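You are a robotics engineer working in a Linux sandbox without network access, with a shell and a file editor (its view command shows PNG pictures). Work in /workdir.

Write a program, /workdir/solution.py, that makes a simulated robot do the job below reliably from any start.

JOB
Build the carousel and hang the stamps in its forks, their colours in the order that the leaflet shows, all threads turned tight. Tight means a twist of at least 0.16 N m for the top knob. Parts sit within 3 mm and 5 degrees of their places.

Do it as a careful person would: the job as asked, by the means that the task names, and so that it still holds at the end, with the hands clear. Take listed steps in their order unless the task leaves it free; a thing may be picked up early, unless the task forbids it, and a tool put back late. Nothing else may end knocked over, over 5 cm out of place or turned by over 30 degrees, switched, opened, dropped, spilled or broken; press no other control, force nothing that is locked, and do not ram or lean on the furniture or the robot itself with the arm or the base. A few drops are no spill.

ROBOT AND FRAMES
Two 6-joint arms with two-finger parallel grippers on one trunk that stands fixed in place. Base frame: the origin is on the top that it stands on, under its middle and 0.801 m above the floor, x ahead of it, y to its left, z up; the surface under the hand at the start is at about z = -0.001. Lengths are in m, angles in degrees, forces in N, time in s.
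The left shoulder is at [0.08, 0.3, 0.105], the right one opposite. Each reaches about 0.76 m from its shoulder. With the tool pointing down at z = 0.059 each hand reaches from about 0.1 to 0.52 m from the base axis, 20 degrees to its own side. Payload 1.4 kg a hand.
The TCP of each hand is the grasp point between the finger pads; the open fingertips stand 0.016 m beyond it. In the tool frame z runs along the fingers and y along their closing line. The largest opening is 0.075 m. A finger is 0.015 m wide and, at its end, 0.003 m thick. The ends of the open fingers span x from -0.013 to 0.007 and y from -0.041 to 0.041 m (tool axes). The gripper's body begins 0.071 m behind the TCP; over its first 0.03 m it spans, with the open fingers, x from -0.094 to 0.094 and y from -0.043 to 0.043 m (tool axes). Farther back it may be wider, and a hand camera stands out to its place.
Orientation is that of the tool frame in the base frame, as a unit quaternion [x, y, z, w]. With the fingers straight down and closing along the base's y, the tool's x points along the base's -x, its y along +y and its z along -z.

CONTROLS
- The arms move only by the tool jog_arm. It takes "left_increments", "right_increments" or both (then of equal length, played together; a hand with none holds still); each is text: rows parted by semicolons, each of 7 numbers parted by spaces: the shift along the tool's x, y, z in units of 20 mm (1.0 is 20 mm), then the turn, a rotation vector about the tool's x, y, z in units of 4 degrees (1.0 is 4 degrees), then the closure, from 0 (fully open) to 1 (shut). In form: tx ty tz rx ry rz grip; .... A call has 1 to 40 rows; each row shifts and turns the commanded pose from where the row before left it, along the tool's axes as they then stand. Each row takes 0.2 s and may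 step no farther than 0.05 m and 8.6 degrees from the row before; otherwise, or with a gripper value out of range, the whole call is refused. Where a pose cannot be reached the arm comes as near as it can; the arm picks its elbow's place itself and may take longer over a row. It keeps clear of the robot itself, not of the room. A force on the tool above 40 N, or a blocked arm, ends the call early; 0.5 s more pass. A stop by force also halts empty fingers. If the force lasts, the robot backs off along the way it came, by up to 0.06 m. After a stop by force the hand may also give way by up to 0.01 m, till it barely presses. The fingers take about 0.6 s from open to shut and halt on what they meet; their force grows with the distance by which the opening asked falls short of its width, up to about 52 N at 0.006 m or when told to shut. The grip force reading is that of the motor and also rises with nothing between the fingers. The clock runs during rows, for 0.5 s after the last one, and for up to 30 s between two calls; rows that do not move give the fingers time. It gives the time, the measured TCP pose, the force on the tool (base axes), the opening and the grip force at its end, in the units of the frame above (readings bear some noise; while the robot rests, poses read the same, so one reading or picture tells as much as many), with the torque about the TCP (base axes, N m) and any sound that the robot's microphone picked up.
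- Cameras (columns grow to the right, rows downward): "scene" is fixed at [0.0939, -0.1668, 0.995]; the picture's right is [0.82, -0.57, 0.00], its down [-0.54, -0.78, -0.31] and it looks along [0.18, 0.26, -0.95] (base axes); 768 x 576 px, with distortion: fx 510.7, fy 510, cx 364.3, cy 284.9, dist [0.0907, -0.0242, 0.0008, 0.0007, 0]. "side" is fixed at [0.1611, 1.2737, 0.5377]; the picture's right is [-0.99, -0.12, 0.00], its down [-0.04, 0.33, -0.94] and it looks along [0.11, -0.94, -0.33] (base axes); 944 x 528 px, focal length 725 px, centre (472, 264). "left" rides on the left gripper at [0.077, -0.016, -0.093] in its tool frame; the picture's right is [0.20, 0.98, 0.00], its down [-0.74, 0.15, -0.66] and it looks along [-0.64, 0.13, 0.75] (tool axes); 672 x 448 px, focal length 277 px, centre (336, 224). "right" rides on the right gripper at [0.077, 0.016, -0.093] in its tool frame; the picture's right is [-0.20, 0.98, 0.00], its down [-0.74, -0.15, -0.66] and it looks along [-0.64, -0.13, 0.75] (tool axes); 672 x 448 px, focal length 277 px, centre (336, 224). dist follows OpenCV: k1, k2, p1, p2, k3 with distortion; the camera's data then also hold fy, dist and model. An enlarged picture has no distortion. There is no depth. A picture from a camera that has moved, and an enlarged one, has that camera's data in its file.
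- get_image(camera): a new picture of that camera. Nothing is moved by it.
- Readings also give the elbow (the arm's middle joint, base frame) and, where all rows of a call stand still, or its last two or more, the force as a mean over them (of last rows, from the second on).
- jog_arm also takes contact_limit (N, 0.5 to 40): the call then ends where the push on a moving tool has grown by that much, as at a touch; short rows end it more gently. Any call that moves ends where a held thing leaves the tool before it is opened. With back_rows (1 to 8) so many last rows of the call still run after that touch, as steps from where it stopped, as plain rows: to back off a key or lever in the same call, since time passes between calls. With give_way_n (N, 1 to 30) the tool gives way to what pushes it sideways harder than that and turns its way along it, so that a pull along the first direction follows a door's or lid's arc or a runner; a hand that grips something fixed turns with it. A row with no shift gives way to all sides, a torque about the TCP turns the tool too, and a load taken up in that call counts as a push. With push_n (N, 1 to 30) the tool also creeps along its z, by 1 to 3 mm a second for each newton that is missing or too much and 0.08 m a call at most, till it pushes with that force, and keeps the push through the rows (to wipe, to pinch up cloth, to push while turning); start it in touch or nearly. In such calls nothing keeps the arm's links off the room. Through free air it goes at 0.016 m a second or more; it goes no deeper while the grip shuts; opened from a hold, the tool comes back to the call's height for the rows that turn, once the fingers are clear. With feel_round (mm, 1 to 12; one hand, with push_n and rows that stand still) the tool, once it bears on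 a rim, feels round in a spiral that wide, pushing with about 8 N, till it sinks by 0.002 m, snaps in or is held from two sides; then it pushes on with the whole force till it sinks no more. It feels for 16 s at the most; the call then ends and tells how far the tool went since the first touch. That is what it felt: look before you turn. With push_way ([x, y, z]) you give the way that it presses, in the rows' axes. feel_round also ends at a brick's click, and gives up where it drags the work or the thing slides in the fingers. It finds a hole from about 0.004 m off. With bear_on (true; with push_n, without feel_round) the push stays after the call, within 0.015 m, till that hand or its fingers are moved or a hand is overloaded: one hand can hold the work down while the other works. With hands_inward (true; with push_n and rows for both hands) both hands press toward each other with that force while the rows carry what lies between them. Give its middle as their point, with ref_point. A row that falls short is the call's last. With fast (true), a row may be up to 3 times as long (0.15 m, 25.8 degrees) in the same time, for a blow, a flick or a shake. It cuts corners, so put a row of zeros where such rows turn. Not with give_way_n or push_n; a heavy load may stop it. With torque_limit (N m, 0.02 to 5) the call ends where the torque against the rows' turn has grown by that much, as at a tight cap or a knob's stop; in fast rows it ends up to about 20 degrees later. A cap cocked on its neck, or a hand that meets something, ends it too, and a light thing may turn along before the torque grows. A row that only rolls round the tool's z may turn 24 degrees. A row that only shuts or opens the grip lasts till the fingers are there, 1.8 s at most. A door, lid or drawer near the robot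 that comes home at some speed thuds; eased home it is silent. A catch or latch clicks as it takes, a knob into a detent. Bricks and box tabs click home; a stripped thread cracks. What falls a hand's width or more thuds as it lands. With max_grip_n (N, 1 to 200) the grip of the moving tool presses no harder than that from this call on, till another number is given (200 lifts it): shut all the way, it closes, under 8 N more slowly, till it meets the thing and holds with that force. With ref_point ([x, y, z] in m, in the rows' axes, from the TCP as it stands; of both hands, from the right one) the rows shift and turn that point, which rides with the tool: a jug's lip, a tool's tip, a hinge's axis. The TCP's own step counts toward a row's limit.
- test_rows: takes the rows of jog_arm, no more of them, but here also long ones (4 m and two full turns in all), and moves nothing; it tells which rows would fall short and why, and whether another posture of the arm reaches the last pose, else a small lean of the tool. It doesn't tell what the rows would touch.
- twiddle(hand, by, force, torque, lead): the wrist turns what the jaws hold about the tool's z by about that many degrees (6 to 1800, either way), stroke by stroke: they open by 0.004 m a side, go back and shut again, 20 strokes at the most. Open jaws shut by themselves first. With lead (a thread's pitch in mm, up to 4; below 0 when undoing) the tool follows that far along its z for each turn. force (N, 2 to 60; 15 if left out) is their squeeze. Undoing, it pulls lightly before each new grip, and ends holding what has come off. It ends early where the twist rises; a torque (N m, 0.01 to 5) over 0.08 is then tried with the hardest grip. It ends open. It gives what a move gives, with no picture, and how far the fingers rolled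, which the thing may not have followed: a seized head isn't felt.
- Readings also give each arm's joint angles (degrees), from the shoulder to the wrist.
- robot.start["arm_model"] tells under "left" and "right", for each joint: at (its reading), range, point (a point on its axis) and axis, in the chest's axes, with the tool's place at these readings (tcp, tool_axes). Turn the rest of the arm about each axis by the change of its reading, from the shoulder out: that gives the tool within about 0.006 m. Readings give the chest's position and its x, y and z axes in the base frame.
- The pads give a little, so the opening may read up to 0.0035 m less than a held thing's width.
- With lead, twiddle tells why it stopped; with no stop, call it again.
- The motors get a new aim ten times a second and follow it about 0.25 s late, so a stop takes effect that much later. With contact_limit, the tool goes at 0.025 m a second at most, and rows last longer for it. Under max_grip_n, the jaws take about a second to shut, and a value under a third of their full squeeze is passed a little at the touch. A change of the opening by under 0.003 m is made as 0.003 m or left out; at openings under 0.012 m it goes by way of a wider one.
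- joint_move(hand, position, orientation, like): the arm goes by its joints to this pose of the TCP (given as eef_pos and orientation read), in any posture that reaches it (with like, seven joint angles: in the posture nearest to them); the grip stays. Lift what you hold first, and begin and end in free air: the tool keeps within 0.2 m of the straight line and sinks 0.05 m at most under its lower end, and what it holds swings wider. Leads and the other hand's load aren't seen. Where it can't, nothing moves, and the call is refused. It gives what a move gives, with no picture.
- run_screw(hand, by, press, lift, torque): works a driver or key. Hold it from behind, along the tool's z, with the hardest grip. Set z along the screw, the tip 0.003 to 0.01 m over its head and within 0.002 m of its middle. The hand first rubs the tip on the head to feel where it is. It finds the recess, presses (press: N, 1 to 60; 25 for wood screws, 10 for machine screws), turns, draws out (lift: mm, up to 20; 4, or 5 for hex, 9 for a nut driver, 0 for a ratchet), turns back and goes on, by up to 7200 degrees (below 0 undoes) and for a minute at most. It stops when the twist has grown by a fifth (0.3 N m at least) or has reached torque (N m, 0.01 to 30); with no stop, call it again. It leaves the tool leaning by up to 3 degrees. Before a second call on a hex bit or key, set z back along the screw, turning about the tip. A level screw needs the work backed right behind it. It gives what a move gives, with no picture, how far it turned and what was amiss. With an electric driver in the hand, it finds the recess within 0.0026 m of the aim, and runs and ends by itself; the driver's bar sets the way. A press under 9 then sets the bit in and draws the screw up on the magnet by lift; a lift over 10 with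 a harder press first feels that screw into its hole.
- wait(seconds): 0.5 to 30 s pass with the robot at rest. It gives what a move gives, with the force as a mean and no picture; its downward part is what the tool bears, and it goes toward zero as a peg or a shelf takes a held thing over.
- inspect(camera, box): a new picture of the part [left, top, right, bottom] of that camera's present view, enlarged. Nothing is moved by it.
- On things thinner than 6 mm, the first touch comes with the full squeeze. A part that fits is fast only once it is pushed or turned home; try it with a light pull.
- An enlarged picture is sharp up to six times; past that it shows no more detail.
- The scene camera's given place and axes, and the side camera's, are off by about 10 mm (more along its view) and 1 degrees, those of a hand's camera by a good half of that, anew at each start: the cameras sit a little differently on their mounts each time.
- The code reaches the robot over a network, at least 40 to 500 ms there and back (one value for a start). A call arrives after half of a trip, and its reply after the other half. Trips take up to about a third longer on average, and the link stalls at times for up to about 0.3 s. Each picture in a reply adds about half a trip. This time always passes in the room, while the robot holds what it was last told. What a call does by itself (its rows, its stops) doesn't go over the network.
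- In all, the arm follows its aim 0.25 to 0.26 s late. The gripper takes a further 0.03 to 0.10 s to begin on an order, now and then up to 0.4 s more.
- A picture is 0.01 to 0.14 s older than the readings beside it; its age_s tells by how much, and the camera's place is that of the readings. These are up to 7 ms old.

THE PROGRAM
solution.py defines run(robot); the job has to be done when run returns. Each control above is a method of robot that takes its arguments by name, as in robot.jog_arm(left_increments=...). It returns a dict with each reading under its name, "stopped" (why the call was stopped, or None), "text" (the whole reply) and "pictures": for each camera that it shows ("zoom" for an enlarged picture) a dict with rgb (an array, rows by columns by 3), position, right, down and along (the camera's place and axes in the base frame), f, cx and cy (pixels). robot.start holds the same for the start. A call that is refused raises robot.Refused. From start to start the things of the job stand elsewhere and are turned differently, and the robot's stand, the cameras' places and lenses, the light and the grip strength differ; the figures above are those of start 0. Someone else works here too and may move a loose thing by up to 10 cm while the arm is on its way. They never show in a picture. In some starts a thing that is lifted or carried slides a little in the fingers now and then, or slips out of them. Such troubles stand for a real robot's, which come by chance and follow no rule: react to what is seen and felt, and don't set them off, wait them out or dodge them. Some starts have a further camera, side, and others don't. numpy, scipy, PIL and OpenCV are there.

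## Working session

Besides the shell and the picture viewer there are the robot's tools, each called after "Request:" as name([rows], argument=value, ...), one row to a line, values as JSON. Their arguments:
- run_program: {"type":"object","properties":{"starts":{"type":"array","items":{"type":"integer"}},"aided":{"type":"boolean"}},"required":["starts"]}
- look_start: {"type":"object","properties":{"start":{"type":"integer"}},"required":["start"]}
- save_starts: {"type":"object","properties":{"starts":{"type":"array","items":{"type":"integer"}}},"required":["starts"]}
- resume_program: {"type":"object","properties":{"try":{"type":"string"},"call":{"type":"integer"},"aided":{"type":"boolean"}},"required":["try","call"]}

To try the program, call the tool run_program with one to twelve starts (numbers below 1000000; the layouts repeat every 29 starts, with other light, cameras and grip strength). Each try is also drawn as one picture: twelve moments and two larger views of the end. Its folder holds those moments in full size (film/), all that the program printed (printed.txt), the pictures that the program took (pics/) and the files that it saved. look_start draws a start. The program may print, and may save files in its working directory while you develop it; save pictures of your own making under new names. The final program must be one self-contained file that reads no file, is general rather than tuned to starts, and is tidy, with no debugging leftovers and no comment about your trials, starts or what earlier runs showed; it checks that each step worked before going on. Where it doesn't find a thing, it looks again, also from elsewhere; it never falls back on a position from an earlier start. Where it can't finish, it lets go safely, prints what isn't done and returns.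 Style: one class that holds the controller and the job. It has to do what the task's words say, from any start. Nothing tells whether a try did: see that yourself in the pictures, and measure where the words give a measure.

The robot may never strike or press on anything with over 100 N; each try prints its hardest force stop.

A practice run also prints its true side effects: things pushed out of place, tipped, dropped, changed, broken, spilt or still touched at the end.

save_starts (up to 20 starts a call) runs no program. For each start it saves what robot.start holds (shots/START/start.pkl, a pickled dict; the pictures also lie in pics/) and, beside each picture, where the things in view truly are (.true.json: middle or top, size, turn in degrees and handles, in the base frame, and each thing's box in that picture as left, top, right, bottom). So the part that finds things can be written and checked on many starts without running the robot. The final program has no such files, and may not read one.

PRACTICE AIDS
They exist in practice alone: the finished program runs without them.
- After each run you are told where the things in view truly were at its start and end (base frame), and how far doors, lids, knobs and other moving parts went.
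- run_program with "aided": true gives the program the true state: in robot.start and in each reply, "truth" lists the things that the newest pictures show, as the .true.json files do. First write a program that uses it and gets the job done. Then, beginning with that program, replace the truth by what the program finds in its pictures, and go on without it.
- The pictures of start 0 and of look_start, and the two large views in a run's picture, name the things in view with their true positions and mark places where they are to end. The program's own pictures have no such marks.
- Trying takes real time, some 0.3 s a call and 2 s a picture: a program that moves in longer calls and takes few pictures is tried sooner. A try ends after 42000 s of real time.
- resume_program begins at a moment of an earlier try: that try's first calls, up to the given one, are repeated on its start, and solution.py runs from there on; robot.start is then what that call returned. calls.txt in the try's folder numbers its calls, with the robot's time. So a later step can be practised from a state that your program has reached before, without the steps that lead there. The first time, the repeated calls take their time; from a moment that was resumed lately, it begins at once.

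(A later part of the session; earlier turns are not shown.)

```bash
cd /workdir; cat src/00_head.py src/60_job.py
```

```text
"""Build the stamp carousel and hang the stamps in the order that the leaflet shows.

The program calibrates its cameras and arms against each other, finds the parts
with the scene camera, reads the leaflet and then takes the leaflet's steps in
order. Every grasp and every fit is guided and checked by matching the parts'
outlines in the pictures of the two hand cameras.

Lengths are in metres and angles in degrees; the shapes are drawn in millimetres.
A pose is a 4 x 4 matrix in the base frame.
"""
import re
from collections import Counter
from contextlib import contextmanager, suppress
from functools import lru_cache, partial
from itertools import combinations, product
from types import SimpleNamespace as Record

import cv2
import numpy as np
from numpy.linalg import inv, norm
from scipy.optimize import linear_sum_assignment
from scipy.sparse.csgraph import dijkstra
from scipy.spatial import ConvexHull, cKDTree
from scipy.spatial.distance import cdist
from scipy.spatial.transform import Rotation

MM = 0.001
X, Y, UP = np.eye(3)

# The robot.
SIDE = {"left": 1, "right": -1}
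OTHER = {"left": "right", "right": "left"}
JOINT_RANGE = np.array([[-148, 148], [-88, 118], [28, 175], [-88, 88], [2, 178], [-118, 118]])
UPPER_ARM, FOREARM, FOREARM_BEND, WRIST = 0.264, 0.2523, 13.76, 0.0741
TOOL_SIDE, TOOL_LENGTH = 0.044, 0.1663
STIFFNESS = np.array([5, 5, 5, 0.24, 0.24, 0.24])  # N m for each degree
FULL_OPENING, IDLE_OPENING = 0.075, 0.046
SPREAD, NARROW, RELEASE = 0.016, 0.01, 0.009
FINGERTIPS = np.array([0.002, 0, 0.012])
SCENE_DOUBT = [0.012] * 3 + [1] * 3
HAND_DOUBT = [0.006] * 3 + [0.6] * 3 + [1, 1, 1, 3, 3, 3] + [0.004] * 3 + [0.3] * 3
JOINT_PLAY = [0.07, 0.07, 0.07, 0.12, 0.12, 0.2]
VIEW_DOUBT = [0.0015] * 3 + [0.25] * 3
PARKING = ((132, 0.45, 0.22, 30), (80, 0.33, 0.22, 28))
CARRYING = (62, 0.33, 0.22, 28)
OUTLOOKS = ((0.2, 0.19, 14), (0.22, 0.28, 36))
MARGIN, FINGER_LEEWAY = 0.015, 0.004
WAYPOINTS = ((0.2, 0.2, 25), (0.24, 0.3, 48), (0.3, 0.34, 62))

# The kit.
BOARD, PEGS = 0.008, 0.026
BOSS, SHOULDER, ROD_TOP = 0.022, 0.194, 0.207
TUBE, HUB, PLATE = 0.068, 0.018, 0.0026
UNDER_HEAD = 0.0484
ROCKING = 2.2
PITCH, TIGHT = 0.00125, 0.16
PARTS = [("large wheel", "bottle green"), ("small wheel", "bottle green"), ("tube", "steel"),
         ("tube", "steel"), ("knob", "black")]
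STACK = {"tube": TUBE, "large wheel": HUB, "small wheel": HUB, "knob": 0}
STEPS = (["tube", "large wheel"] + ["large stamp"] * 6 + ["tube", "small wheel", "knob"]
         + ["small stamp"] * 4)
FORKS = {"large wheel": 6, "small wheel": 4}
FORK_RADIUS = {"large wheel": 0.072, "small wheel": 0.041}
STAMP_PAINTS = {"red": (165, 56, 48), "orange": (205, 112, 48), "yellow": (208, 172, 56),
                "green": (70, 122, 72), "blue": (60, 90, 142), "black": (48, 45, 43),
                "white": (212, 204, 198), "purple": (100, 72, 124), "teal": (62, 130, 130),
                "pink": (210, 142, 152)}
PAINTS = {**STAMP_PAINTS, "bottle green": (45, 62, 48), "steel": (140, 138, 138),
          "bore": (40, 33, 26)}
GREYS = ("black", "white", "steel")
WOOD, PAPER = (180, 150, 112), (215, 212, 196)

# For each kind of thing: the turn after which it looks the same, the height and radius of the
# spot by which it is first noticed, and the ways in which it lies when it has fallen over.
KINDS = {
    "foot": Record(period=0, spot=0.012, radius=0.05, sure=0.47, falls=[]),
    "tube": Record(period=0, spot=0.065, radius=0.008, sure=0.55, falls=[(X, 90)]),
    "knob": Record(period=0, spot=0.022, radius=0.015, sure=0.62, falls=[(X, 71), (X, 90), (X, 180)]),
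    "large wheel": Record(period=60, spot=0.009, radius=0.045, sure=0.55, falls=[(X, 180)]),
    "small wheel": Record(period=90, spot=0.009, radius=0.045, sure=0.55, falls=[(X, 180)]),
    "large stamp": Record(period=180, spot=0.057, radius=0.012, sure=0.5, falls=[(X, 88), (Y, 100)]),
    "small stamp": Record(period=180, spot=0.057, radius=0.012, sure=0.5, falls=[(X, 88), (Y, 92.5)]),
}

# How each kind is held: the height on it and its width there, the place of that point in the
# tool's frame, and the tool's tilts, the best first.
STEEP, SHALLOW = (14, 0, -14), (0, 0, 0.008)
GRIPS = {
    "tube": Record(height=0.057, width=0.018, point=(0, 0, 0.004), tilts=(57, 50, 42, 28)),
    "knob": Record(height=0.023, width=0.0296, point=(-0.001, 0, 0.004), tilts=(40, 30, 47)),
    "large wheel": Record(height=0.0145, width=0.024, point=(0.001, 0, 0.007), tilts=(42, 35, 28)),
    "small wheel": Record(height=0.0145, width=0.024, point=(0.001, 0, 0.007), tilts=(35, 42, 28)),
    "large stamp": Record(height=0.0595, width=0.024, point=SHALLOW, tilts=(28, 38, 48)),
    "small stamp": Record(height=0.0595, width=0.024, point=SHALLOW, tilts=(38, 28, 48)),
}
OTHER_HEIGHTS = {"tube": [0.04], "large stamp": [0.056, 0.01], "small stamp": [0.056, 0.01]}
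LYING_TILTS = (-27, 40, -23, 32, -14, 14, 0)
LYING_TURNS = (0, 12, -12, 24, -24, 36, -36, 48, -48)
WIGGLES = ((-0.5, 0), (-1.5, 0), (0.5, 0), (-0.7, 1), (-0.7, -1), (-2.5, 0), (-1.8, 1.2), (-1.8, -1.2),
           (0.6, 1.2), (0.6, -1.2), (1.5, 0))
RAISED, SEATED = 0.009, -0.001
PATIENCE = 16

# The pictures.
FAINT_EDGE, EDGE_DOUBT = 0.025, 0.00015
DIRECTIONS = 12
SEEN, CLEARLY_SEEN = 0.42, 0.62
DEPTHS = (0, -0.006, 0.006)
MATCH_DOUBT = [0.0001] * 3 + [0.1] * 3
PLAY_ON_ROD = [0.0002] * 3 + [1, 1, 100]
RESTING = [0.006] * 3 + [0.7, 0.7, 6]


# ---------------------------------------------------------------------- poses

def unit(v):
    v = np.asarray(v, float)
    return v / np.maximum(norm(v, axis=-1, keepdims=True), 1e-12)


def wrap(angle, period=360):
    return (angle + period / 2) % period - period / 2


def bearing(v):
    return np.degrees(np.arctan2(v[1], v[0]))


def heading(angle):
    return np.array([np.cos(np.radians(angle)), np.sin(np.radians(angle)), 0])


def shift(v):
    pose = np.eye(4)
    pose[:3, 3] = v
    return pose


def turn(axis, angle, about=(0, 0, 0)):
    """A turn about an axis through a point."""
    pose = np.eye(4)
    pose[:3, :3] = cv2.Rodrigues(unit(axis) * np.radians(angle))[0]
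    pose[:3, 3] = about - pose[:3, :3] @ about
    return pose


def apply(pose, points):
    return np.asarray(points) @ pose[:3, :3].T + pose[:3, 3]


def nudge(pose, step):
    """The pose shifted by step[:3] and turned on the spot by the rotation vector step[3:]."""
    return shift(step[:3]) @ turn(step[3:], norm(step[3:]), pose[:3, 3]) @ pose


def offset(pose, goal):
    """The step by which nudge takes the pose to the goal."""
    spin = Rotation.from_matrix(goal[:3, :3] @ pose[:3, :3].T).as_rotvec(degrees=True)
    return np.r_[goal[:3, 3] - pose[:3, 3], spin]


def leverage(arm):
    """The matrix that turns a small step of a body into that of a point so far from it."""
    matrix = np.eye(6)
    matrix[:3, 3:] = np.radians(np.cross(np.eye(3), arm)).T
    return matrix


def lean(pose):
    return np.degrees(np.arccos(np.clip(pose[2, 2], -1, 1)))


def is_lying(pose):
    return 40 < lean(pose) < 140


def is_aslant(pose):
    return 4 < lean(pose) < 176


def upright(pose):
    """The pose turned by the shortest way till its z points up."""
    return turn(np.cross(pose[:3, 2], UP), lean(pose), pose[:3, 3]) @ pose


def tool_pose(point, facing, tilt, roll=0):
    """The tool at a point, facing a bearing, its fingers raised by tilt from straight down."""
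    return shift(point) @ turn(UP, facing) @ turn(Y, 180 - tilt) @ turn(UP, roll)


def withdrawn(tool, back, up):
    """The tool, or each of an array of tools, moved level against the way it faces, and up."""
    moved = tool.copy()
    moved[..., :3, 3] += back * unit(np.cross(UP, tool[..., :3, 1])) + up * UP
    return moved


def obliqueness(tools, entries):
    """The cost of tools that do not face the way in from a level entry, and so see it badly."""
    ways = unit(entries * (1, 1, 0))
    aslant = norm(ways, axis=-1) - (unit(np.cross(UP, tools[..., :3, 1])) * ways).sum(-1)
    return np.where(aslant < 1.2, 4 * aslant + 10 * aslant ** 2, np.inf)


def table_goal(pose, cost, back=0.01):
    return Record(pose=pose, cost=cost, spin=0, entry=0.04 * UP, exit=(back, 0.04))


def picking_path(tool):
    """The tool's poses for a grasp: hovering over all that stands, before the thing and at it."""
    before = tool @ shift(-0.024 * UP)
    return [shift(np.clip(0.14 - before[2, 3], 0.01, 0.06) * UP) @ before, before, tool]


# ----------------------------------------------------------------- kinematics

def arm_base(hand):
    return np.array([0.06, 0.3 * SIDE[hand], 0.105])


def arm_frames(hand, joints):
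    """The frame at each joint, with the tool's pose last, and the joints' axes."""
    side, pose, frames, axes = SIDE[hand], shift(arm_base(hand)), [], []
    links = [(-side * UP, 0.02 * X), (Y, UPPER_ARM * UP),
             (Y, apply(turn(Y, -FOREARM_BEND), FOREARM * UP)), (Y, WRIST * UP),
             (-side * X, 0 * X), (-side * UP, TOOL_SIDE * X + TOOL_LENGTH * UP)]
    for (axis, link), angle in zip(links, joints - np.array([0, 0, 0, 0, 90, 0])):
        pose = pose @ turn(axis, angle)
        frames.append(pose)
        axes.append(pose[:3, :3] @ axis)
        pose = pose @ shift(link)
    return np.array(frames + [pose]), np.array(axes)


def arm_joints(hand, pose):
    """The six joint angles that bring the tool to a pose, or to each of an array of poses."""
    side = SIDE[hand]
    wrist = (shift(-arm_base(hand)) @ pose @ (-TOOL_SIDE, 0, -TOOL_LENGTH, 1)).T
    swing = np.arctan2(wrist[1], wrist[0])
    x, y, up = np.swapaxes(pose.T[:3, :3], 0, 1)
    out, left = x * np.cos(swing) + y * np.sin(swing), y * np.cos(swing) - x * np.sin(swing)
    pitch, yaw = np.arctan2(out[2], -up[2]), np.arcsin(np.clip(left[2], -1, 1))
    reach = np.hypot(wrist[0], wrist[1]) - 0.02 - WRIST * np.sin(pitch)
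    height = wrist[2] + WRIST * np.cos(pitch)
    fold = (reach ** 2 + height ** 2 - UPPER_ARM ** 2 - FOREARM ** 2) / (2 * UPPER_ARM * FOREARM)
    bend = np.arccos(np.clip(fold, -1, 1))
    shoulder = np.arctan2(reach, height) - np.arctan2(FOREARM * np.sin(bend),
                                                      UPPER_ARM + FOREARM * np.cos(bend))
    elbow = bend + np.radians(FOREARM_BEND)
    back = -out * np.cos(pitch) - up * np.sin(pitch)
    return wrap(np.degrees([-side * swing, shoulder, elbow, np.pi - pitch - shoulder - elbow,
                            np.pi / 2 + side * yaw, side * np.arctan2(back[1], back[0])])).T


def joint_margin(joints):
    return np.minimum(joints - JOINT_RANGE[:, 0], JOINT_RANGE[:, 1] - joints).min(-1)


def strain(joints, leeway=0):
    """How awkward a posture is; without bound where it is out of the joints' range."""
    margin = np.minimum(joint_margin(joints), (joints[..., 2] - JOINT_RANGE[2, 0]) / 2.5) + leeway
    terms = [np.maximum(joints[..., 1] - 15, 0) / 25, (joints[..., 4] - 90) / 60, joints[..., 5] / 100,
             np.maximum(14 - margin, 0) / 6]
    return np.where(margin > 5, np.square(terms).sum(0), np.inf)


def posture(hand, outward, reach, height, tilt):
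    """The joints with the arm swung outward by an angle and the tool so far out, up and tilted."""
    way = outward * SIDE[hand]
    place = arm_base(hand) * (1, 1, 0) + reach * heading(way) + height * UP
    return arm_joints(hand, tool_pose(place, way, tilt))


def parked(hand):
    return posture(hand, *PARKING[0])


def pressing(hand, joints, force):
    """The aim at which the soft joints stay in a posture and press straight down with a force."""
    frames, axes = arm_frames(hand, joints)
    return joints - force * np.cross(axes, frames[-1, :3, 3] - frames[:6, :3, 3])[:, 2] / STIFFNESS


def travel(start, end):
    """About how far the hand moves from one posture to another."""
    return norm(np.radians(end - start) * (0.35, 0.4, 0.35, 0.25, 0.17, 0.12), axis=-1)


def steps_through(hand, postures):
    """The tool's steps, each in its own axes, from posture to posture."""
    poses = [arm_frames(hand, joints)[0][-1] for joints in postures]
    return np.array([offset(np.eye(4), inv(a) @ b) for a, b in zip(poses, poses[1:])])


def increments(hand, steps, opening):
    """The steps as the argument that jog_arm and test_rows take."""
    rows = [(*step[:3] / 0.02, *step[3:] / 4, 1 - opening / FULL_OPENING) for step in steps]
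    return {hand + "_increments": "; ".join(" ".join(f"{value:.5f}" for value in row) for row in rows)}

    # --------------------------------------------------------------------- the job

    def prepare(self):
        """Calibrate, read the leaflet and find the kit."""
        self.order = self.read_leaflet(self.calibrate())
        for wheel, colours in self.order.items():
            for colour in colours:
                self.new_thing(wheel.replace("wheel", "stamp"), colour)
        for kind, paint in PARTS:
            self.new_thing(kind, paint)
        self.take_stock()
        self.floor, self.caution = PEGS, 0

    def shows(self, view, thing):
        """Whether a view shows a thing where it is believed to be; None if that place is hidden."""
        match = self.match(view, thing)
        painted = has_its_paint(view, thing, match.pose, self.screens(view, thing))
        return painted and bool(match.score > SEEN)

    def find_turn(self, view, wheel):
        """Turn the belief about a wheel till it, with its stamps, agrees best with a view."""
        def merit(angle):
            with self.supposing(wheel, self.foot, self.pose_of(wheel) @ turn(UP, angle)):
                guesses = [(thing, *rough_match(view, thing.kind, self.pose_of(thing), (), 0.004))
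                           for thing in [wheel] + self.held_by(wheel)]
            return sum(score * (1 + bool(has_its_paint(view, thing, pose))) for thing, score, pose in guesses) \
                + 0.1 * (abs(angle) < 20)

        wheel.pose = upright(wheel.pose) @ turn(UP, max(range(-180, 180, 3), key=merit))

    def review_carousel(self):
        """Find the carousel and the turn of its wheels anew. Return what seems gone from it."""
        wheels = [thing for thing in self.fitted() if thing.kind in FORKS]
        for _ in range(2):
            middle = apply(self.foot.pose, 0.1 * UP)
            view = self.look("scene", middle, 0.125)
            for wheel in wheels:
                self.find_turn(view, wheel)
            if self.measure(["scene"], None, [self.foot] + wheels, middle, 0.125) or not self.find(self.foot, self.tiles()):
                break
            self.foot.pose = shift(self.foot.pose[:3, 3] * (1, 1, 0))
        return [thing for thing in self.fitted() if (thing.doubtful and not self.shows(view, thing))
                or ("stamp" in thing.kind and self.shows(view, thing) is False)]

    def outlooks(self):
        """Sets of views of the work top: the scene camera's, then those of the hands' cameras."""
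        for berth in PARKING:
            self.park(berth)
            yield self.tiles()
        for hand, outward in product(SIDE, (55, 20, -15, -50)):
            self.rest(OTHER[hand])
            postures = [posture(hand, outward, *shape) for shape in OUTLOOKS]
            joints = next((joints for joints in postures if self.route(hand, joints)
                           and self.clearance(hand, joints, self.obstacles(hand)) > 0.03), None)
            if joints is not None and not self.load(hand):
                self.go(hand, joints, FULL_OPENING)
                yield [self.look(hand, arm_base(hand) * (1, 1, 0) + reach * heading(outward * SIDE[hand]), 0.15)
                       for reach in (0.2, 0.33, 0.48)]

    def take_stock(self):
        """Find the carousel and all loose things anew.

        A thing that is hidden counts as being where it was last seen, unless it was missed there.
        """
        self.park()
        before = {thing.number: thing.pose for thing in self.known()
                  if not (thing.holder or thing.misses) and thing.pose[2, 3] < BOARD + PEGS}
        sought = self.loose() + self.review_carousel()
        for thing in self.loose():
            thing.pose = None
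        for views in self.outlooks():
            sought = [thing for thing in sought if not self.find(thing, views)]
            for thing in list(sought):
                pose = before.get(thing.number)
                if pose is not None and self.allows(thing, apply(pose, KINDS[thing.kind].spot * UP)):
                    thing.pose = pose
                    sought.remove(thing)
            if all(thing.holder and not thing.doubtful for thing in sought):
                break
        self.unseen = sought
        self.unchecked = sorted(self.known(), key=lambda thing: not is_lying(thing.pose))

    def steps_left(self):
        steps = list(STEPS)
        for thing in self.fitted():
            steps.remove(thing.kind)
        return steps

    def fit_one(self, kind):
        """Take the next action that brings a thing of a kind nearer to its place."""
        things = [thing for thing in self.known() if thing.kind == kind and thing not in self.fitted()]
        loads = list(filter(None, map(self.load, SIDE)))
        if not things:
            raise RuntimeError(f"a {kind} is nowhere to be seen")
        plans = [self.plan(thing, self.goals(thing)) for thing in loads or things if thing in things]
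        plan = min(filter(None, plans), key=lambda plan: plan.cost, default=None)
        if plan is None:
            if not any(self.set_aside(thing, thing in things) for thing in loads or things):
                raise RuntimeError(f"the {things[0].name} cannot be brought to its place")
        elif plan.goal.spin:
            spins = [int(np.clip(plan.goal.spin, -most, most)) for most in (90, 60, 30)]
            if not any(self.lead_round(self.held_by(plan.goal.wheel), spin) for spin in spins):
                raise RuntimeError(f"the {plan.goal.wheel.name} cannot be turned")
        elif not loads:
            self.pick(plan)
        elif kind in STACK:
            self.slide_on(plan.thing, plan.goal)
        else:
            self.hang(plan.thing, plan.goal)

    def settle_doubt(self, thing):
        """Look again at a part on the rod, or set a hanging stamp straight."""
        if thing.kind in STACK:
            for hand in SIDE:
                self.watch(hand, apply(self.foot.pose, ROD_TOP * UP))
            self.confirm_on_rod(list(SIDE), thing)
        elif not self.lead_round([thing], 0):
            thing.doubtful = False

    def tidy_up(self):
        """Set aside a thing that lies or would get out of reach. Tell whether there was one."""
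        while self.unchecked and not any(map(self.load, SIDE)):
            thing = self.unchecked.pop(0)
            if thing not in self.loose() or thing.kind in FORKS or thing.moves > 3:
                continue
            if is_lying(thing.pose) or not self.stays_in_reach(thing):
                thing.moves += 1
                if self.set_aside(thing):
                    self.unchecked.insert(0, thing)
                    return True
        return False

    def act(self):
        """Take the next action. Tell whether there was anything left to do."""
        doubtful = [thing for thing in self.fitted() if thing.doubtful]
        if not self.order:
            self.prepare()
        elif doubtful:
            self.settle_doubt(doubtful[0])
        elif self.part("knob") in self.fitted() and not self.tight:
            self.screw_down()
        elif not self.steps_left():
            return False
        elif not self.tidy_up():
            self.fit_one(self.steps_left()[0])
        return True

    def build(self):
        """Work through the leaflet's steps. Take stock after anything that goes wrong, and at the end."""
        actions, unsure = Counter(), False
        while max(actions.values(), default=0) < PATIENCE:
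            actions[len(self.steps_left())] += 1
            try:
                if unsure and self.order:
                    self.take_stock()
                busy = self.act()
                if unsure and not busy:
                    return
                unsure = not busy
            except (RuntimeError, self.robot.Refused) as trouble:
                print(f"Looking again: {trouble}.")
                unsure = True
                for arm in self.arms.values():
                    arm.setbacks.append(arm.errand)

    def finish(self):
        """Put down what is still held, move the hands clear and tell what is not done."""
        for hand in SIDE:
            with suppress(RuntimeError, self.robot.Refused):
                if self.load(hand):
                    self.set_aside(self.load(hand))
            with suppress(RuntimeError, self.robot.Refused):
                self.rest(hand)
        undone = [f"a {kind} is not fitted" for kind in self.steps_left()]
        undone += [f"the {thing.name} is not surely in its place" for thing in self.fitted()
                   if thing.doubtful or thing in self.unseen]
        undone += ["the knob is not tight"] * (not self.tight)
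        print("Not done: " + "; ".join(undone) + "." if undone else "The carousel is built and filled.")


def run(robot):
    builder = CarouselBuilder(robot)
    builder.build()
    builder.finish()
```

Request:
run_program(starts=[58,59,63,67,68])

```text
start 58: the program ran to its end; ended at 1635 s after 1675 calls; force stops 0; side effects: none; picture: runs/034_start58/film.png
truly, at the start (base frame, m): carousel foot middle [0.381, 0.091, 0.097], turned 78.0 degrees; spacer tube middle [0.21, -0.082, 0.035], turned -9.0 degrees; large wheel middle [0.338, -0.091, 0.01], turned -101.0 degrees; office stamp middle [0.386, 0.31, 0.035], turned -101.0 degrees; office stamp middle [0.455, 0.359, 0.035], turned 15.0 degrees; office stamp middle [0.413, 0.451, 0.035], turned -101.0 degrees; office stamp middle [0.372, 0.477, 0.035], turned 75.0 degrees; office stamp middle [0.338, 0.337, 0.035], turned 78.0 degrees; office stamp middle [0.372, 0.239, 0.035], turned -101.0 degrees; spacer tube middle [0.229, -0.22, 0.035], turned -63.0 degrees; small wheel middle [0.337, -0.251, 0.01], turned -101.0 degrees; office stamp middle [0.404, 0.384, 0.035], turned -59.0 degrees; office stamp middle [0.333, 0.393, 0.035], turned -101.0 degrees; office stamp middle [0.435, 0.223, 0.035], turned -4.0 degrees; office stamp middle [0.443, 0.311, 0.035], turned -128.0 degrees; top knob middle [0.231, 0.126, 0.01], turned 153.0 degrees
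truly, at the end (base frame, m): carousel foot middle [0.381, 0.092, 0.097], turned 74.0 degrees; spacer tube middle [0.381, 0.092, 0.135], turned 88.0 degrees; large wheel middle [0.382, 0.093, 0.092], turned 142.0 degrees; office stamp middle [0.438, 0.049, 0.072], turned 51.0 degrees; office stamp middle [0.448, 0.12, 0.072], turned -68.0 degrees; office stamp middle [0.393, 0.163, 0.072], turned 172.0 degrees; office stamp middle [0.327, 0.137, 0.072], turned 52.0 degrees; office stamp middle [0.316, 0.066, 0.072], turned 112.0 degrees; office stamp middle [0.372, 0.022, 0.072], turned -7.0 degrees; spacer tube middle [0.382, 0.092, 0.049], turned -71.0 degrees; small wheel middle [0.382, 0.092, 0.178], turned -172.0 degrees; office stamp middle [0.386, 0.053, 0.158], turned -173.0 degrees; office stamp middle [0.422, 0.099, 0.158], turned 98.0 degrees; office stamp middle [0.377, 0.132, 0.158], turned 9.0 degrees; office stamp middle [0.342, 0.086, 0.158], turned -82.0 degrees; top knob middle [0.381, 0.092, 0.204], turned 172.0 degrees

start 59: the program ran to its end; ended at 1607 s after 1400 calls; force stops 0; side effects: none; picture: runs/034_start59/film.png
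truly, at the start (base frame, m): carousel foot middle [0.384, 0.1, 0.103], turned 168.0 degrees; spacer tube middle [0.169, -0.141, 0.034], turned 38.0 degrees; large wheel middle [0.339, -0.07, 0.017], turned -100.0 degrees; office stamp middle [0.382, 0.331, 0.042], turned -100.0 degrees; office stamp middle [0.454, 0.364, 0.042], turned -34.0 degrees; office stamp middle [0.408, 0.472, 0.042], turned -100.0 degrees; office stamp middle [0.329, 0.468, 0.042], turned -173.0 degrees; office stamp middle [0.315, 0.343, 0.042], turned -100.0 degrees; office stamp middle [0.369, 0.26, 0.042], turned -100.0 degrees; spacer tube middle [0.261, -0.187, 0.042], turned -132.0 degrees; small wheel middle [0.34, -0.23, 0.017], turned -100.0 degrees; office stamp middle [0.478, 0.433, 0.042], turned -170.0 degrees; office stamp middle [0.344, 0.413, 0.042], turned 87.0 degrees; office stamp middle [0.436, 0.215, 0.042], turned 153.0 degrees; office stamp middle [0.425, 0.418, 0.042], turned -118.0 degrees; top knob middle [0.245, 0.138, 0.016], turned -160.0 degrees
truly, at the end (base frame, m): carousel foot middle [0.39, 0.105, 0.103], turned 115.0 degrees; spacer tube middle [0.391, 0.105, 0.056], turned 44.0 degrees; large wheel middle [0.391, 0.105, 0.099], turned 36.0 degrees; office stamp middle [0.383, 0.175, 0.079], turned -174.0 degrees; office stamp middle [0.326, 0.133, 0.079], turned -115.0 degrees; office stamp middle [0.333, 0.063, 0.079], turned 124.0 degrees; office stamp middle [0.398, 0.031, 0.079], turned -175.0 degrees; office stamp middle [0.455, 0.075, 0.079], turned 66.0 degrees; office stamp middle [0.447, 0.147, 0.079], turned 126.0 degrees; spacer tube middle [0.391, 0.105, 0.142], turned -131.0 degrees; small wheel middle [0.39, 0.105, 0.185], turned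 -25.0 degrees; office stamp middle [0.426, 0.088, 0.165], turned -115.0 degrees; office stamp middle [0.407, 0.142, 0.165], turned -26.0 degrees; office stamp middle [0.353, 0.122, 0.165], turned -116.0 degrees; office stamp middle [0.372, 0.067, 0.165], turned -24.0 degrees; top knob middle [0.39, 0.105, 0.211], turned -140.0 degrees

start 63: the program ran to its end; ended at 688 s after 983 calls; force stops 0; side effects: none; picture: runs/034_start63/film.png
truly, at the start (base frame, m): carousel foot middle [0.273, 0.163, 0.097], turned -161.0 degrees; spacer tube middle [0.1, -0.177, 0.028], turned -93.0 degrees; large wheel middle [0.265, -0.027, 0.011], turned -90.0 degrees; office stamp middle [0.238, 0.398, 0.036], turned 165.0 degrees; office stamp middle [0.301, 0.444, 0.036], turned -90.0 degrees; office stamp middle [0.233, 0.516, 0.036], turned -90.0 degrees; office stamp middle [0.185, 0.513, 0.036], turned 22.0 degrees; office stamp middle [0.165, 0.372, 0.036], turned -90.0 degrees; office stamp middle [0.233, 0.3, 0.036], turned -90.0 degrees; spacer tube middle [0.201, -0.182, 0.036], turned -99.0 degrees; small wheel middle [0.294, -0.185, 0.011], turned -90.0 degrees; office stamp middle [0.301, 0.516, 0.036], turned -90.0 degrees; office stamp middle [0.165, 0.444, 0.036], turned -90.0 degrees; office stamp middle [0.165, 0.3, 0.036], turned -90.0 degrees; office stamp middle [0.233, 0.444, 0.036], turned -90.0 degrees; top knob middle [0.05, -0.156, 0.007], turned 72.0 degrees
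truly, at the end (base frame, m): carousel foot middle [0.273, 0.163, 0.097], turned -161.0 degrees; spacer tube middle [0.101, -0.179, 0.028], turned -89.0 degrees; large wheel middle [0.265, -0.027, 0.011], turned -90.0 degrees; office stamp middle [0.238, 0.398, 0.036], turned 165.0 degrees; office stamp middle [0.301, 0.444, 0.036], turned -90.0 degrees; office stamp middle [0.233, 0.516, 0.036], turned -90.0 degrees; office stamp middle [0.185, 0.513, 0.036], turned 22.0 degrees; office stamp middle [0.165, 0.372, 0.036], turned -90.0 degrees; office stamp middle [0.233, 0.3, 0.036], turned -90.0 degrees; spacer tube middle [0.217, -0.225, 0.01], turned -168.0 degrees; small wheel middle [0.294, -0.185, 0.011], turned -90.0 degrees; office stamp middle [0.301, 0.516, 0.036], turned -90.0 degrees; office stamp middle [0.165, 0.444, 0.036], turned -90.0 degrees; office stamp middle [0.165, 0.3, 0.036], turned -90.0 degrees; office stamp middle [0.233, 0.444, 0.036], turned -90.0 degrees; top knob middle [0.303, -0.42, 0.009], turned -122.0 degrees

start 67: the program ran to its end; ended at 1790 s after 2011 calls; force stops 0; side effects: none; picture: runs/034_start67/film.png
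truly, at the start (base frame, m): carousel foot middle [0.326, 0.229, 0.095], turned -45.0 degrees; spacer tube middle [0.161, 0.017, 0.026], turned 43.0 degrees; large wheel middle [0.308, 0.036, 0.009], turned -93.0 degrees; office stamp middle [0.318, 0.445, 0.034], turned 147.0 degrees; office stamp middle [0.352, 0.521, 0.034], turned 164.0 degrees; office stamp middle [0.308, 0.583, 0.034], turned -93.0 degrees; office stamp middle [0.239, 0.602, 0.034], turned -47.0 degrees; office stamp middle [0.232, 0.443, 0.034], turned -93.0 degrees; office stamp middle [0.296, 0.368, 0.034], turned -93.0 degrees; spacer tube middle [0.23, -0.132, 0.034], turned -93.0 degrees; small wheel middle [0.329, -0.122, 0.009], turned -93.0 degrees; office stamp middle [0.376, 0.579, 0.034], turned -93.0 degrees; office stamp middle [0.376, 0.468, 0.034], turned -32.0 degrees; office stamp middle [0.228, 0.371, 0.034], turned -93.0 degrees; office stamp middle [0.304, 0.511, 0.034], turned -93.0 degrees; top knob middle [0.188, 0.249, 0.008], turned 176.0 degrees
truly, at the end (base frame, m): carousel foot middle [0.326, 0.229, 0.095], turned -45.0 degrees; spacer tube middle [0.149, 0.068, 0.0], turned 20.0 degrees; large wheel middle [0.326, 0.229, 0.091], turned 137.0 degrees; office stamp middle [0.394, 0.25, 0.071], turned -73.0 degrees; office stamp middle [0.341, 0.299, 0.071], turned -12.0 degrees; office stamp middle [0.275, 0.277, 0.071], turned -133.0 degrees; office stamp middle [0.283, 0.543, 0.011], turned 74.0 degrees; office stamp middle [0.31, 0.157, 0.071], turned 168.0 degrees; office stamp middle [0.379, 0.181, 0.071], turned 48.0 degrees; spacer tube middle [0.327, 0.228, 0.048], turned -84.0 degrees; small wheel middle [0.33, -0.124, 0.009], turned -93.0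 degrees; office stamp middle [0.376, 0.579, 0.034], turned -93.0 degrees; office stamp middle [0.376, 0.468, 0.034], turned -32.0 degrees; office stamp middle [0.241, 0.0, 0.013], turned -44.0 degrees; office stamp middle [0.305, 0.51, 0.034], turned -95.0 degrees; top knob middle [0.188, 0.249, 0.008], turned 176.0 degrees

start 68: the program ran to its end; ended at 1399 s after 1405 calls; force stops 0; side effects: none; picture: runs/034_start68/film.png
truly, at the start (base frame, m): carousel foot middle [0.311, 0.148, 0.103], turned -91.0 degrees; spacer tube middle [0.165, 0.022, 0.033], turned -102.0 degrees; large wheel middle [0.325, -0.059, 0.016], turned -100.0 degrees; office stamp middle [0.348, 0.368, 0.041], turned -99.0 degrees; office stamp middle [0.329, 0.531, 0.041], turned -85.0 degrees; office stamp middle [0.369, 0.51, 0.041], turned -99.0 degrees; office stamp middle [0.417, 0.369, 0.041], turned 149.0 degrees; office stamp middle [0.303, 0.394, 0.041], turned -112.0 degrees; office stamp middle [0.337, 0.297, 0.041], turned -99.0 degrees; spacer tube middle [0.229, -0.165, 0.041], turned 14.0 degrees; small wheel middle [0.327, -0.219, 0.016], turned -100.0 degrees; office stamp middle [0.409, 0.485, 0.041], turned 168.0 degrees; office stamp middle [0.296, 0.48, 0.041], turned -87.0 degrees; office stamp middle [0.27, 0.307, 0.041], turned -99.0 degrees; office stamp middle [0.404, 0.435, 0.041], turned 24.0 degrees; top knob middle [0.188, -0.111, 0.024], turned 93.0 degrees
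truly, at the end (base frame, m): carousel foot middle [0.311, 0.148, 0.103], turned -91.0 degrees; spacer tube middle [0.311, 0.148, 0.055], turned -93.0 degrees; large wheel middle [0.312, 0.148, 0.098], turned 128.0 degrees; office stamp middle [0.382, 0.158, 0.079], turned 97.0 degrees; office stamp middle [0.338, 0.214, 0.079], turned 158.0 degrees; office stamp middle [0.268, 0.204, 0.079], turned -142.0 degrees; office stamp middle [0.241, 0.138, 0.078], turned 98.0 degrees; office stamp middle [0.286, 0.081, 0.078], turned -21.0 degrees; office stamp middle [0.357, 0.092, 0.078], turned 39.0 degrees; spacer tube middle [0.229, -0.165, 0.041], turned 14.0 degrees; small wheel middle [0.327, -0.219, 0.016], turned -100.0 degrees; office stamp middle [0.409, 0.485, 0.041], turned 168.0 degrees; office stamp middle [0.296, 0.48, 0.041], turned -87.0 degrees; office stamp middle [0.27, 0.307, 0.041], turned -99.0 degrees; office stamp middle [0.404, 0.435, 0.041], turned 24.0 degrees; top knob middle [0.187, -0.111, 0.024], turned 93.0 degrees
```

```bash
cd /workdir; dev/S 034
```

```text
== runs/034_start58
  tub:l4  SLIP tub [207, -81, 46]@190 
  <190> Looking again: the tube slipped out of the fingers.
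   tub:r13 
  <288> Looking again: the fingers missed the tube.
   tub:r9 
  <381> Looking again: the tube is not where it was.
   tub:r10 
  <470> Looking again: the fingers missed the tube.
   tub:r11 
  <576> Looking again: the tube lies askew in the fingers.
   PUT@638 tub:l4 lar:l4 red:l2 ora:l4 bla:l4 ~-90ora:l8 yel:l3 gre:l4 ~-60yel:l8 blu:l3 tub:r1 sma:r3  SLIP sma [338, -247, 46]@1098 
  <1098> Looking again: the small wheel slipped out of the fingers.
   sma:l4 kno:l1 whi:l2  SLIP whi [397, 392, 43]@1448 
  <1448> Looking again: the white stamp slipped out of the fingers.
   whi:l10 PUT@1501 pur:l2 tea:l5 ~-90tea:l10 pin:l3 whi:r4 (shows orange stamp None [0.71]) (shows yellow stamp None [0.81]) 
  <1664> The carousel is built and filled.
   END n1675 t1635 c219 488 MB
== runs/034_start59
  tub:l4 lar:l4  SLIP lar [335, -66, 43]@243 
  <243> Looking again: the large wheel slipped out of the fingers.
   lar:l5 blu:l2  SLIP blu [314, 347, 46]@344 
  <344> Looking again: the blue stamp slipped out of the fingers.
   gre:l2 yel:l4  SLIP yel [386, 352, 95]@427 
  <427> Looking again: the yellow stamp slipped out of the fingers.
   yel:l13 PUT@495 blu:l6 yel:l6 ~90gre:r11 ora:l4 red:l4 ~60yel:r8 bla:l3 tub:l1 sma:l4  SLIP sma [334, -227, 43]@814 
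  <814> Looking again: the small wheel slipped out of the fingers.
   sma:l6 
  <918> Looking again: the small wheel sticks on the rod.
   kno:l2 pin:l2 tea:l9 whi:l9 ~90tea:l16 pur:l7 pur:l10 
  <1389> The carousel is built and filled.
   END n1400 t1606 c187 490 MB
== runs/034_start63
  kno:l22 PUT@188  SLIP kno [156, -129, 49]@190 
  <190> Looking again: the knob slipped out of the fingers.
   kno:r45 PUT@284 kno:r46 PUT@342 kno:r44 PUT@394 tub:r5  SLIP tub [207, -183, 53]@490 
  <490> Looking again: the tube slipped out of the fingers.
   unfound(tube) tub:l5  SLIP tub [106, -180, 39]@618 
  <618> Looking again: the tube slipped out of the fingers.
   unfound(tube) unfound(tube) tub:l5 
  <749> Looking again: the tube is not where it was.
   tub:r30 
  <821> Looking again: the fingers missed the tube.
   unfound(tube) unfound(tube) unfound(tube) unfound(tube) tub:l6 stop@978(short : row 3 (row 3: the arm would meet the robot's body; short by 0.005 m and 0.) 
  <978> Looking again: the hand met something on its way to the tube.
  <978> Not done: a tube is not fitted; a large wheel is not fitted; a large stamp is not fitted; a large stamp is not fitted; a large stamp is not fitted; a 
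   END n983 t688 c237 527 MB
== runs/034_start67
  tub:l4  SLIP tub [159, 16, 40]@208 
  <208> Looking again: the tube slipped out of the fingers.
   tub:r16 
  <277> Looking again: the tube is not where it was.
   tub:r18 
  <345> Looking again: the tube is not where it was.
   tub:r20 
  <406> Looking again: the tube is not where it was.
   tub:r22 
  <472> Looking again: the tube is not where it was.
   tub:l5 lar:l4 red:l2 bla:l2 ora:l5 blu:l6  SLIP blu [266, 422, 51]@792 
  <792> Looking again: the blue stamp slipped out of the fingers.
   blu:l20 PUT@917 blu:r16 PUT@957 tea:l14 PUT@1126 tea:r17 PUT@1176  SLIP tea [263, 25, 61]@1177 
  <1177> Looking again: the teal stamp slipped out of the fingers.
   tea:r17 PUT@1240 
  <1252> Looking again: the teal stamp did not stay where it was put.
   tea:r14 PUT@1469 ~-90red:l10 yel:l4 ~-90yel:l9 gre:l3  SLIP gre [241, 605, 42]@1594 
  <1594> Looking again: the green stamp slipped out of the fingers.
   blu:r4 
  <1661> Looking again: the green stamp cannot be brought to its place.
   unfound(green stamp) 
  <1683> Looking again: the green stamp cannot be brought to its place.
  <1716> Looking again: the green stamp cannot be brought to its place.
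   unfound(green stamp) 
  <1748> Looking again: the green stamp cannot be brought to its place.
   unfound(green stamp) 
  <1780> Looking again: the green stamp cannot be brought to its place.
  <1813> Looking again: the green stamp cannot be brought to its place.
  <1846> Looking again: the green stamp cannot be brought to its place.
   unfound(green stamp) 
  <1878> Looking again: the green stamp cannot be brought to its place.
  <1908> Looking again: the green stamp cannot be brought to its place.
   unfound(green stamp) 
  <1937> Looking again: the green stamp cannot be brought to its place.
   unfound(green stamp) 
  <1969> Looking again: the green stamp cannot be brought to its place.
   unfound(green stamp) 
  <2001> Looking again: the green stamp cannot be brought to its place.
  <2001> Not done: a large stamp is not fitted; a tube is not fitted; a small wheel is not fitted; a knob is not fitted; a small stamp is not fitted; a small s
   END n2011 t1786 c317 479 MB
== runs/034_start68
  unfound(large wheel) tub:r14 
  <216> Looking again: the tube is not where it was.
   unfound(large wheel) tub:r17 
  <295> Looking again: the tube is not where it was.
   unfound(large wheel) tub:r34 
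  <373> Looking again: the hand met something on its way to the tube.
   unfound(large wheel) tub:r26 
  <459> Looking again: the tube is not where it was.
   unfound(large wheel) tub:l4 lar:l4 bla:l2  SLIP bla [336, 300, 43]@655 
  <655> Looking again: the black stamp slipped out of the fingers.
   red:l2 bla:l3 blu:l5 ora:l7 ~-90red:l9 yel:l4 ~-90yel:l11 gre:l3 tub:r4 
  <915> Looking again: the fingers missed the tube.
   tub:r4 
  <961> Looking again: the fingers missed the tube.
   tub:r5 
  <1006> Looking again: the tube is not where it was.
   tub:r5 
  <1042> Looking again: the tube is not where it was.
   tub:r1 
  <1080> Looking again: the hand met something on its way to the tube.
   tub:r2 
  <1122> Looking again: the tube is not where it was.
   tub:r7 
  <1157> Looking again: the hand met something on its way to the tube.
   tub:r4 
  <1203> Looking again: the fingers missed the tube.
   tub:r3 
  <1246> Looking again: the fingers missed the tube.
   unfound(tube) tub:r3 
  <1311> Looking again: the hand met something on its way to the tube.
   tub:r8 
  <1356> Looking again: the tube is not where it was.
   tub:r6 
  <1398> Looking again: the fingers missed the tube.
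  <1398> Not done: a tube is not fitted; a small wheel is not fitted; a knob is not fitted; a small stamp is not fitted; a small stamp is not fitted; a small s
   END n1405 t1399 c247 524 MB
```

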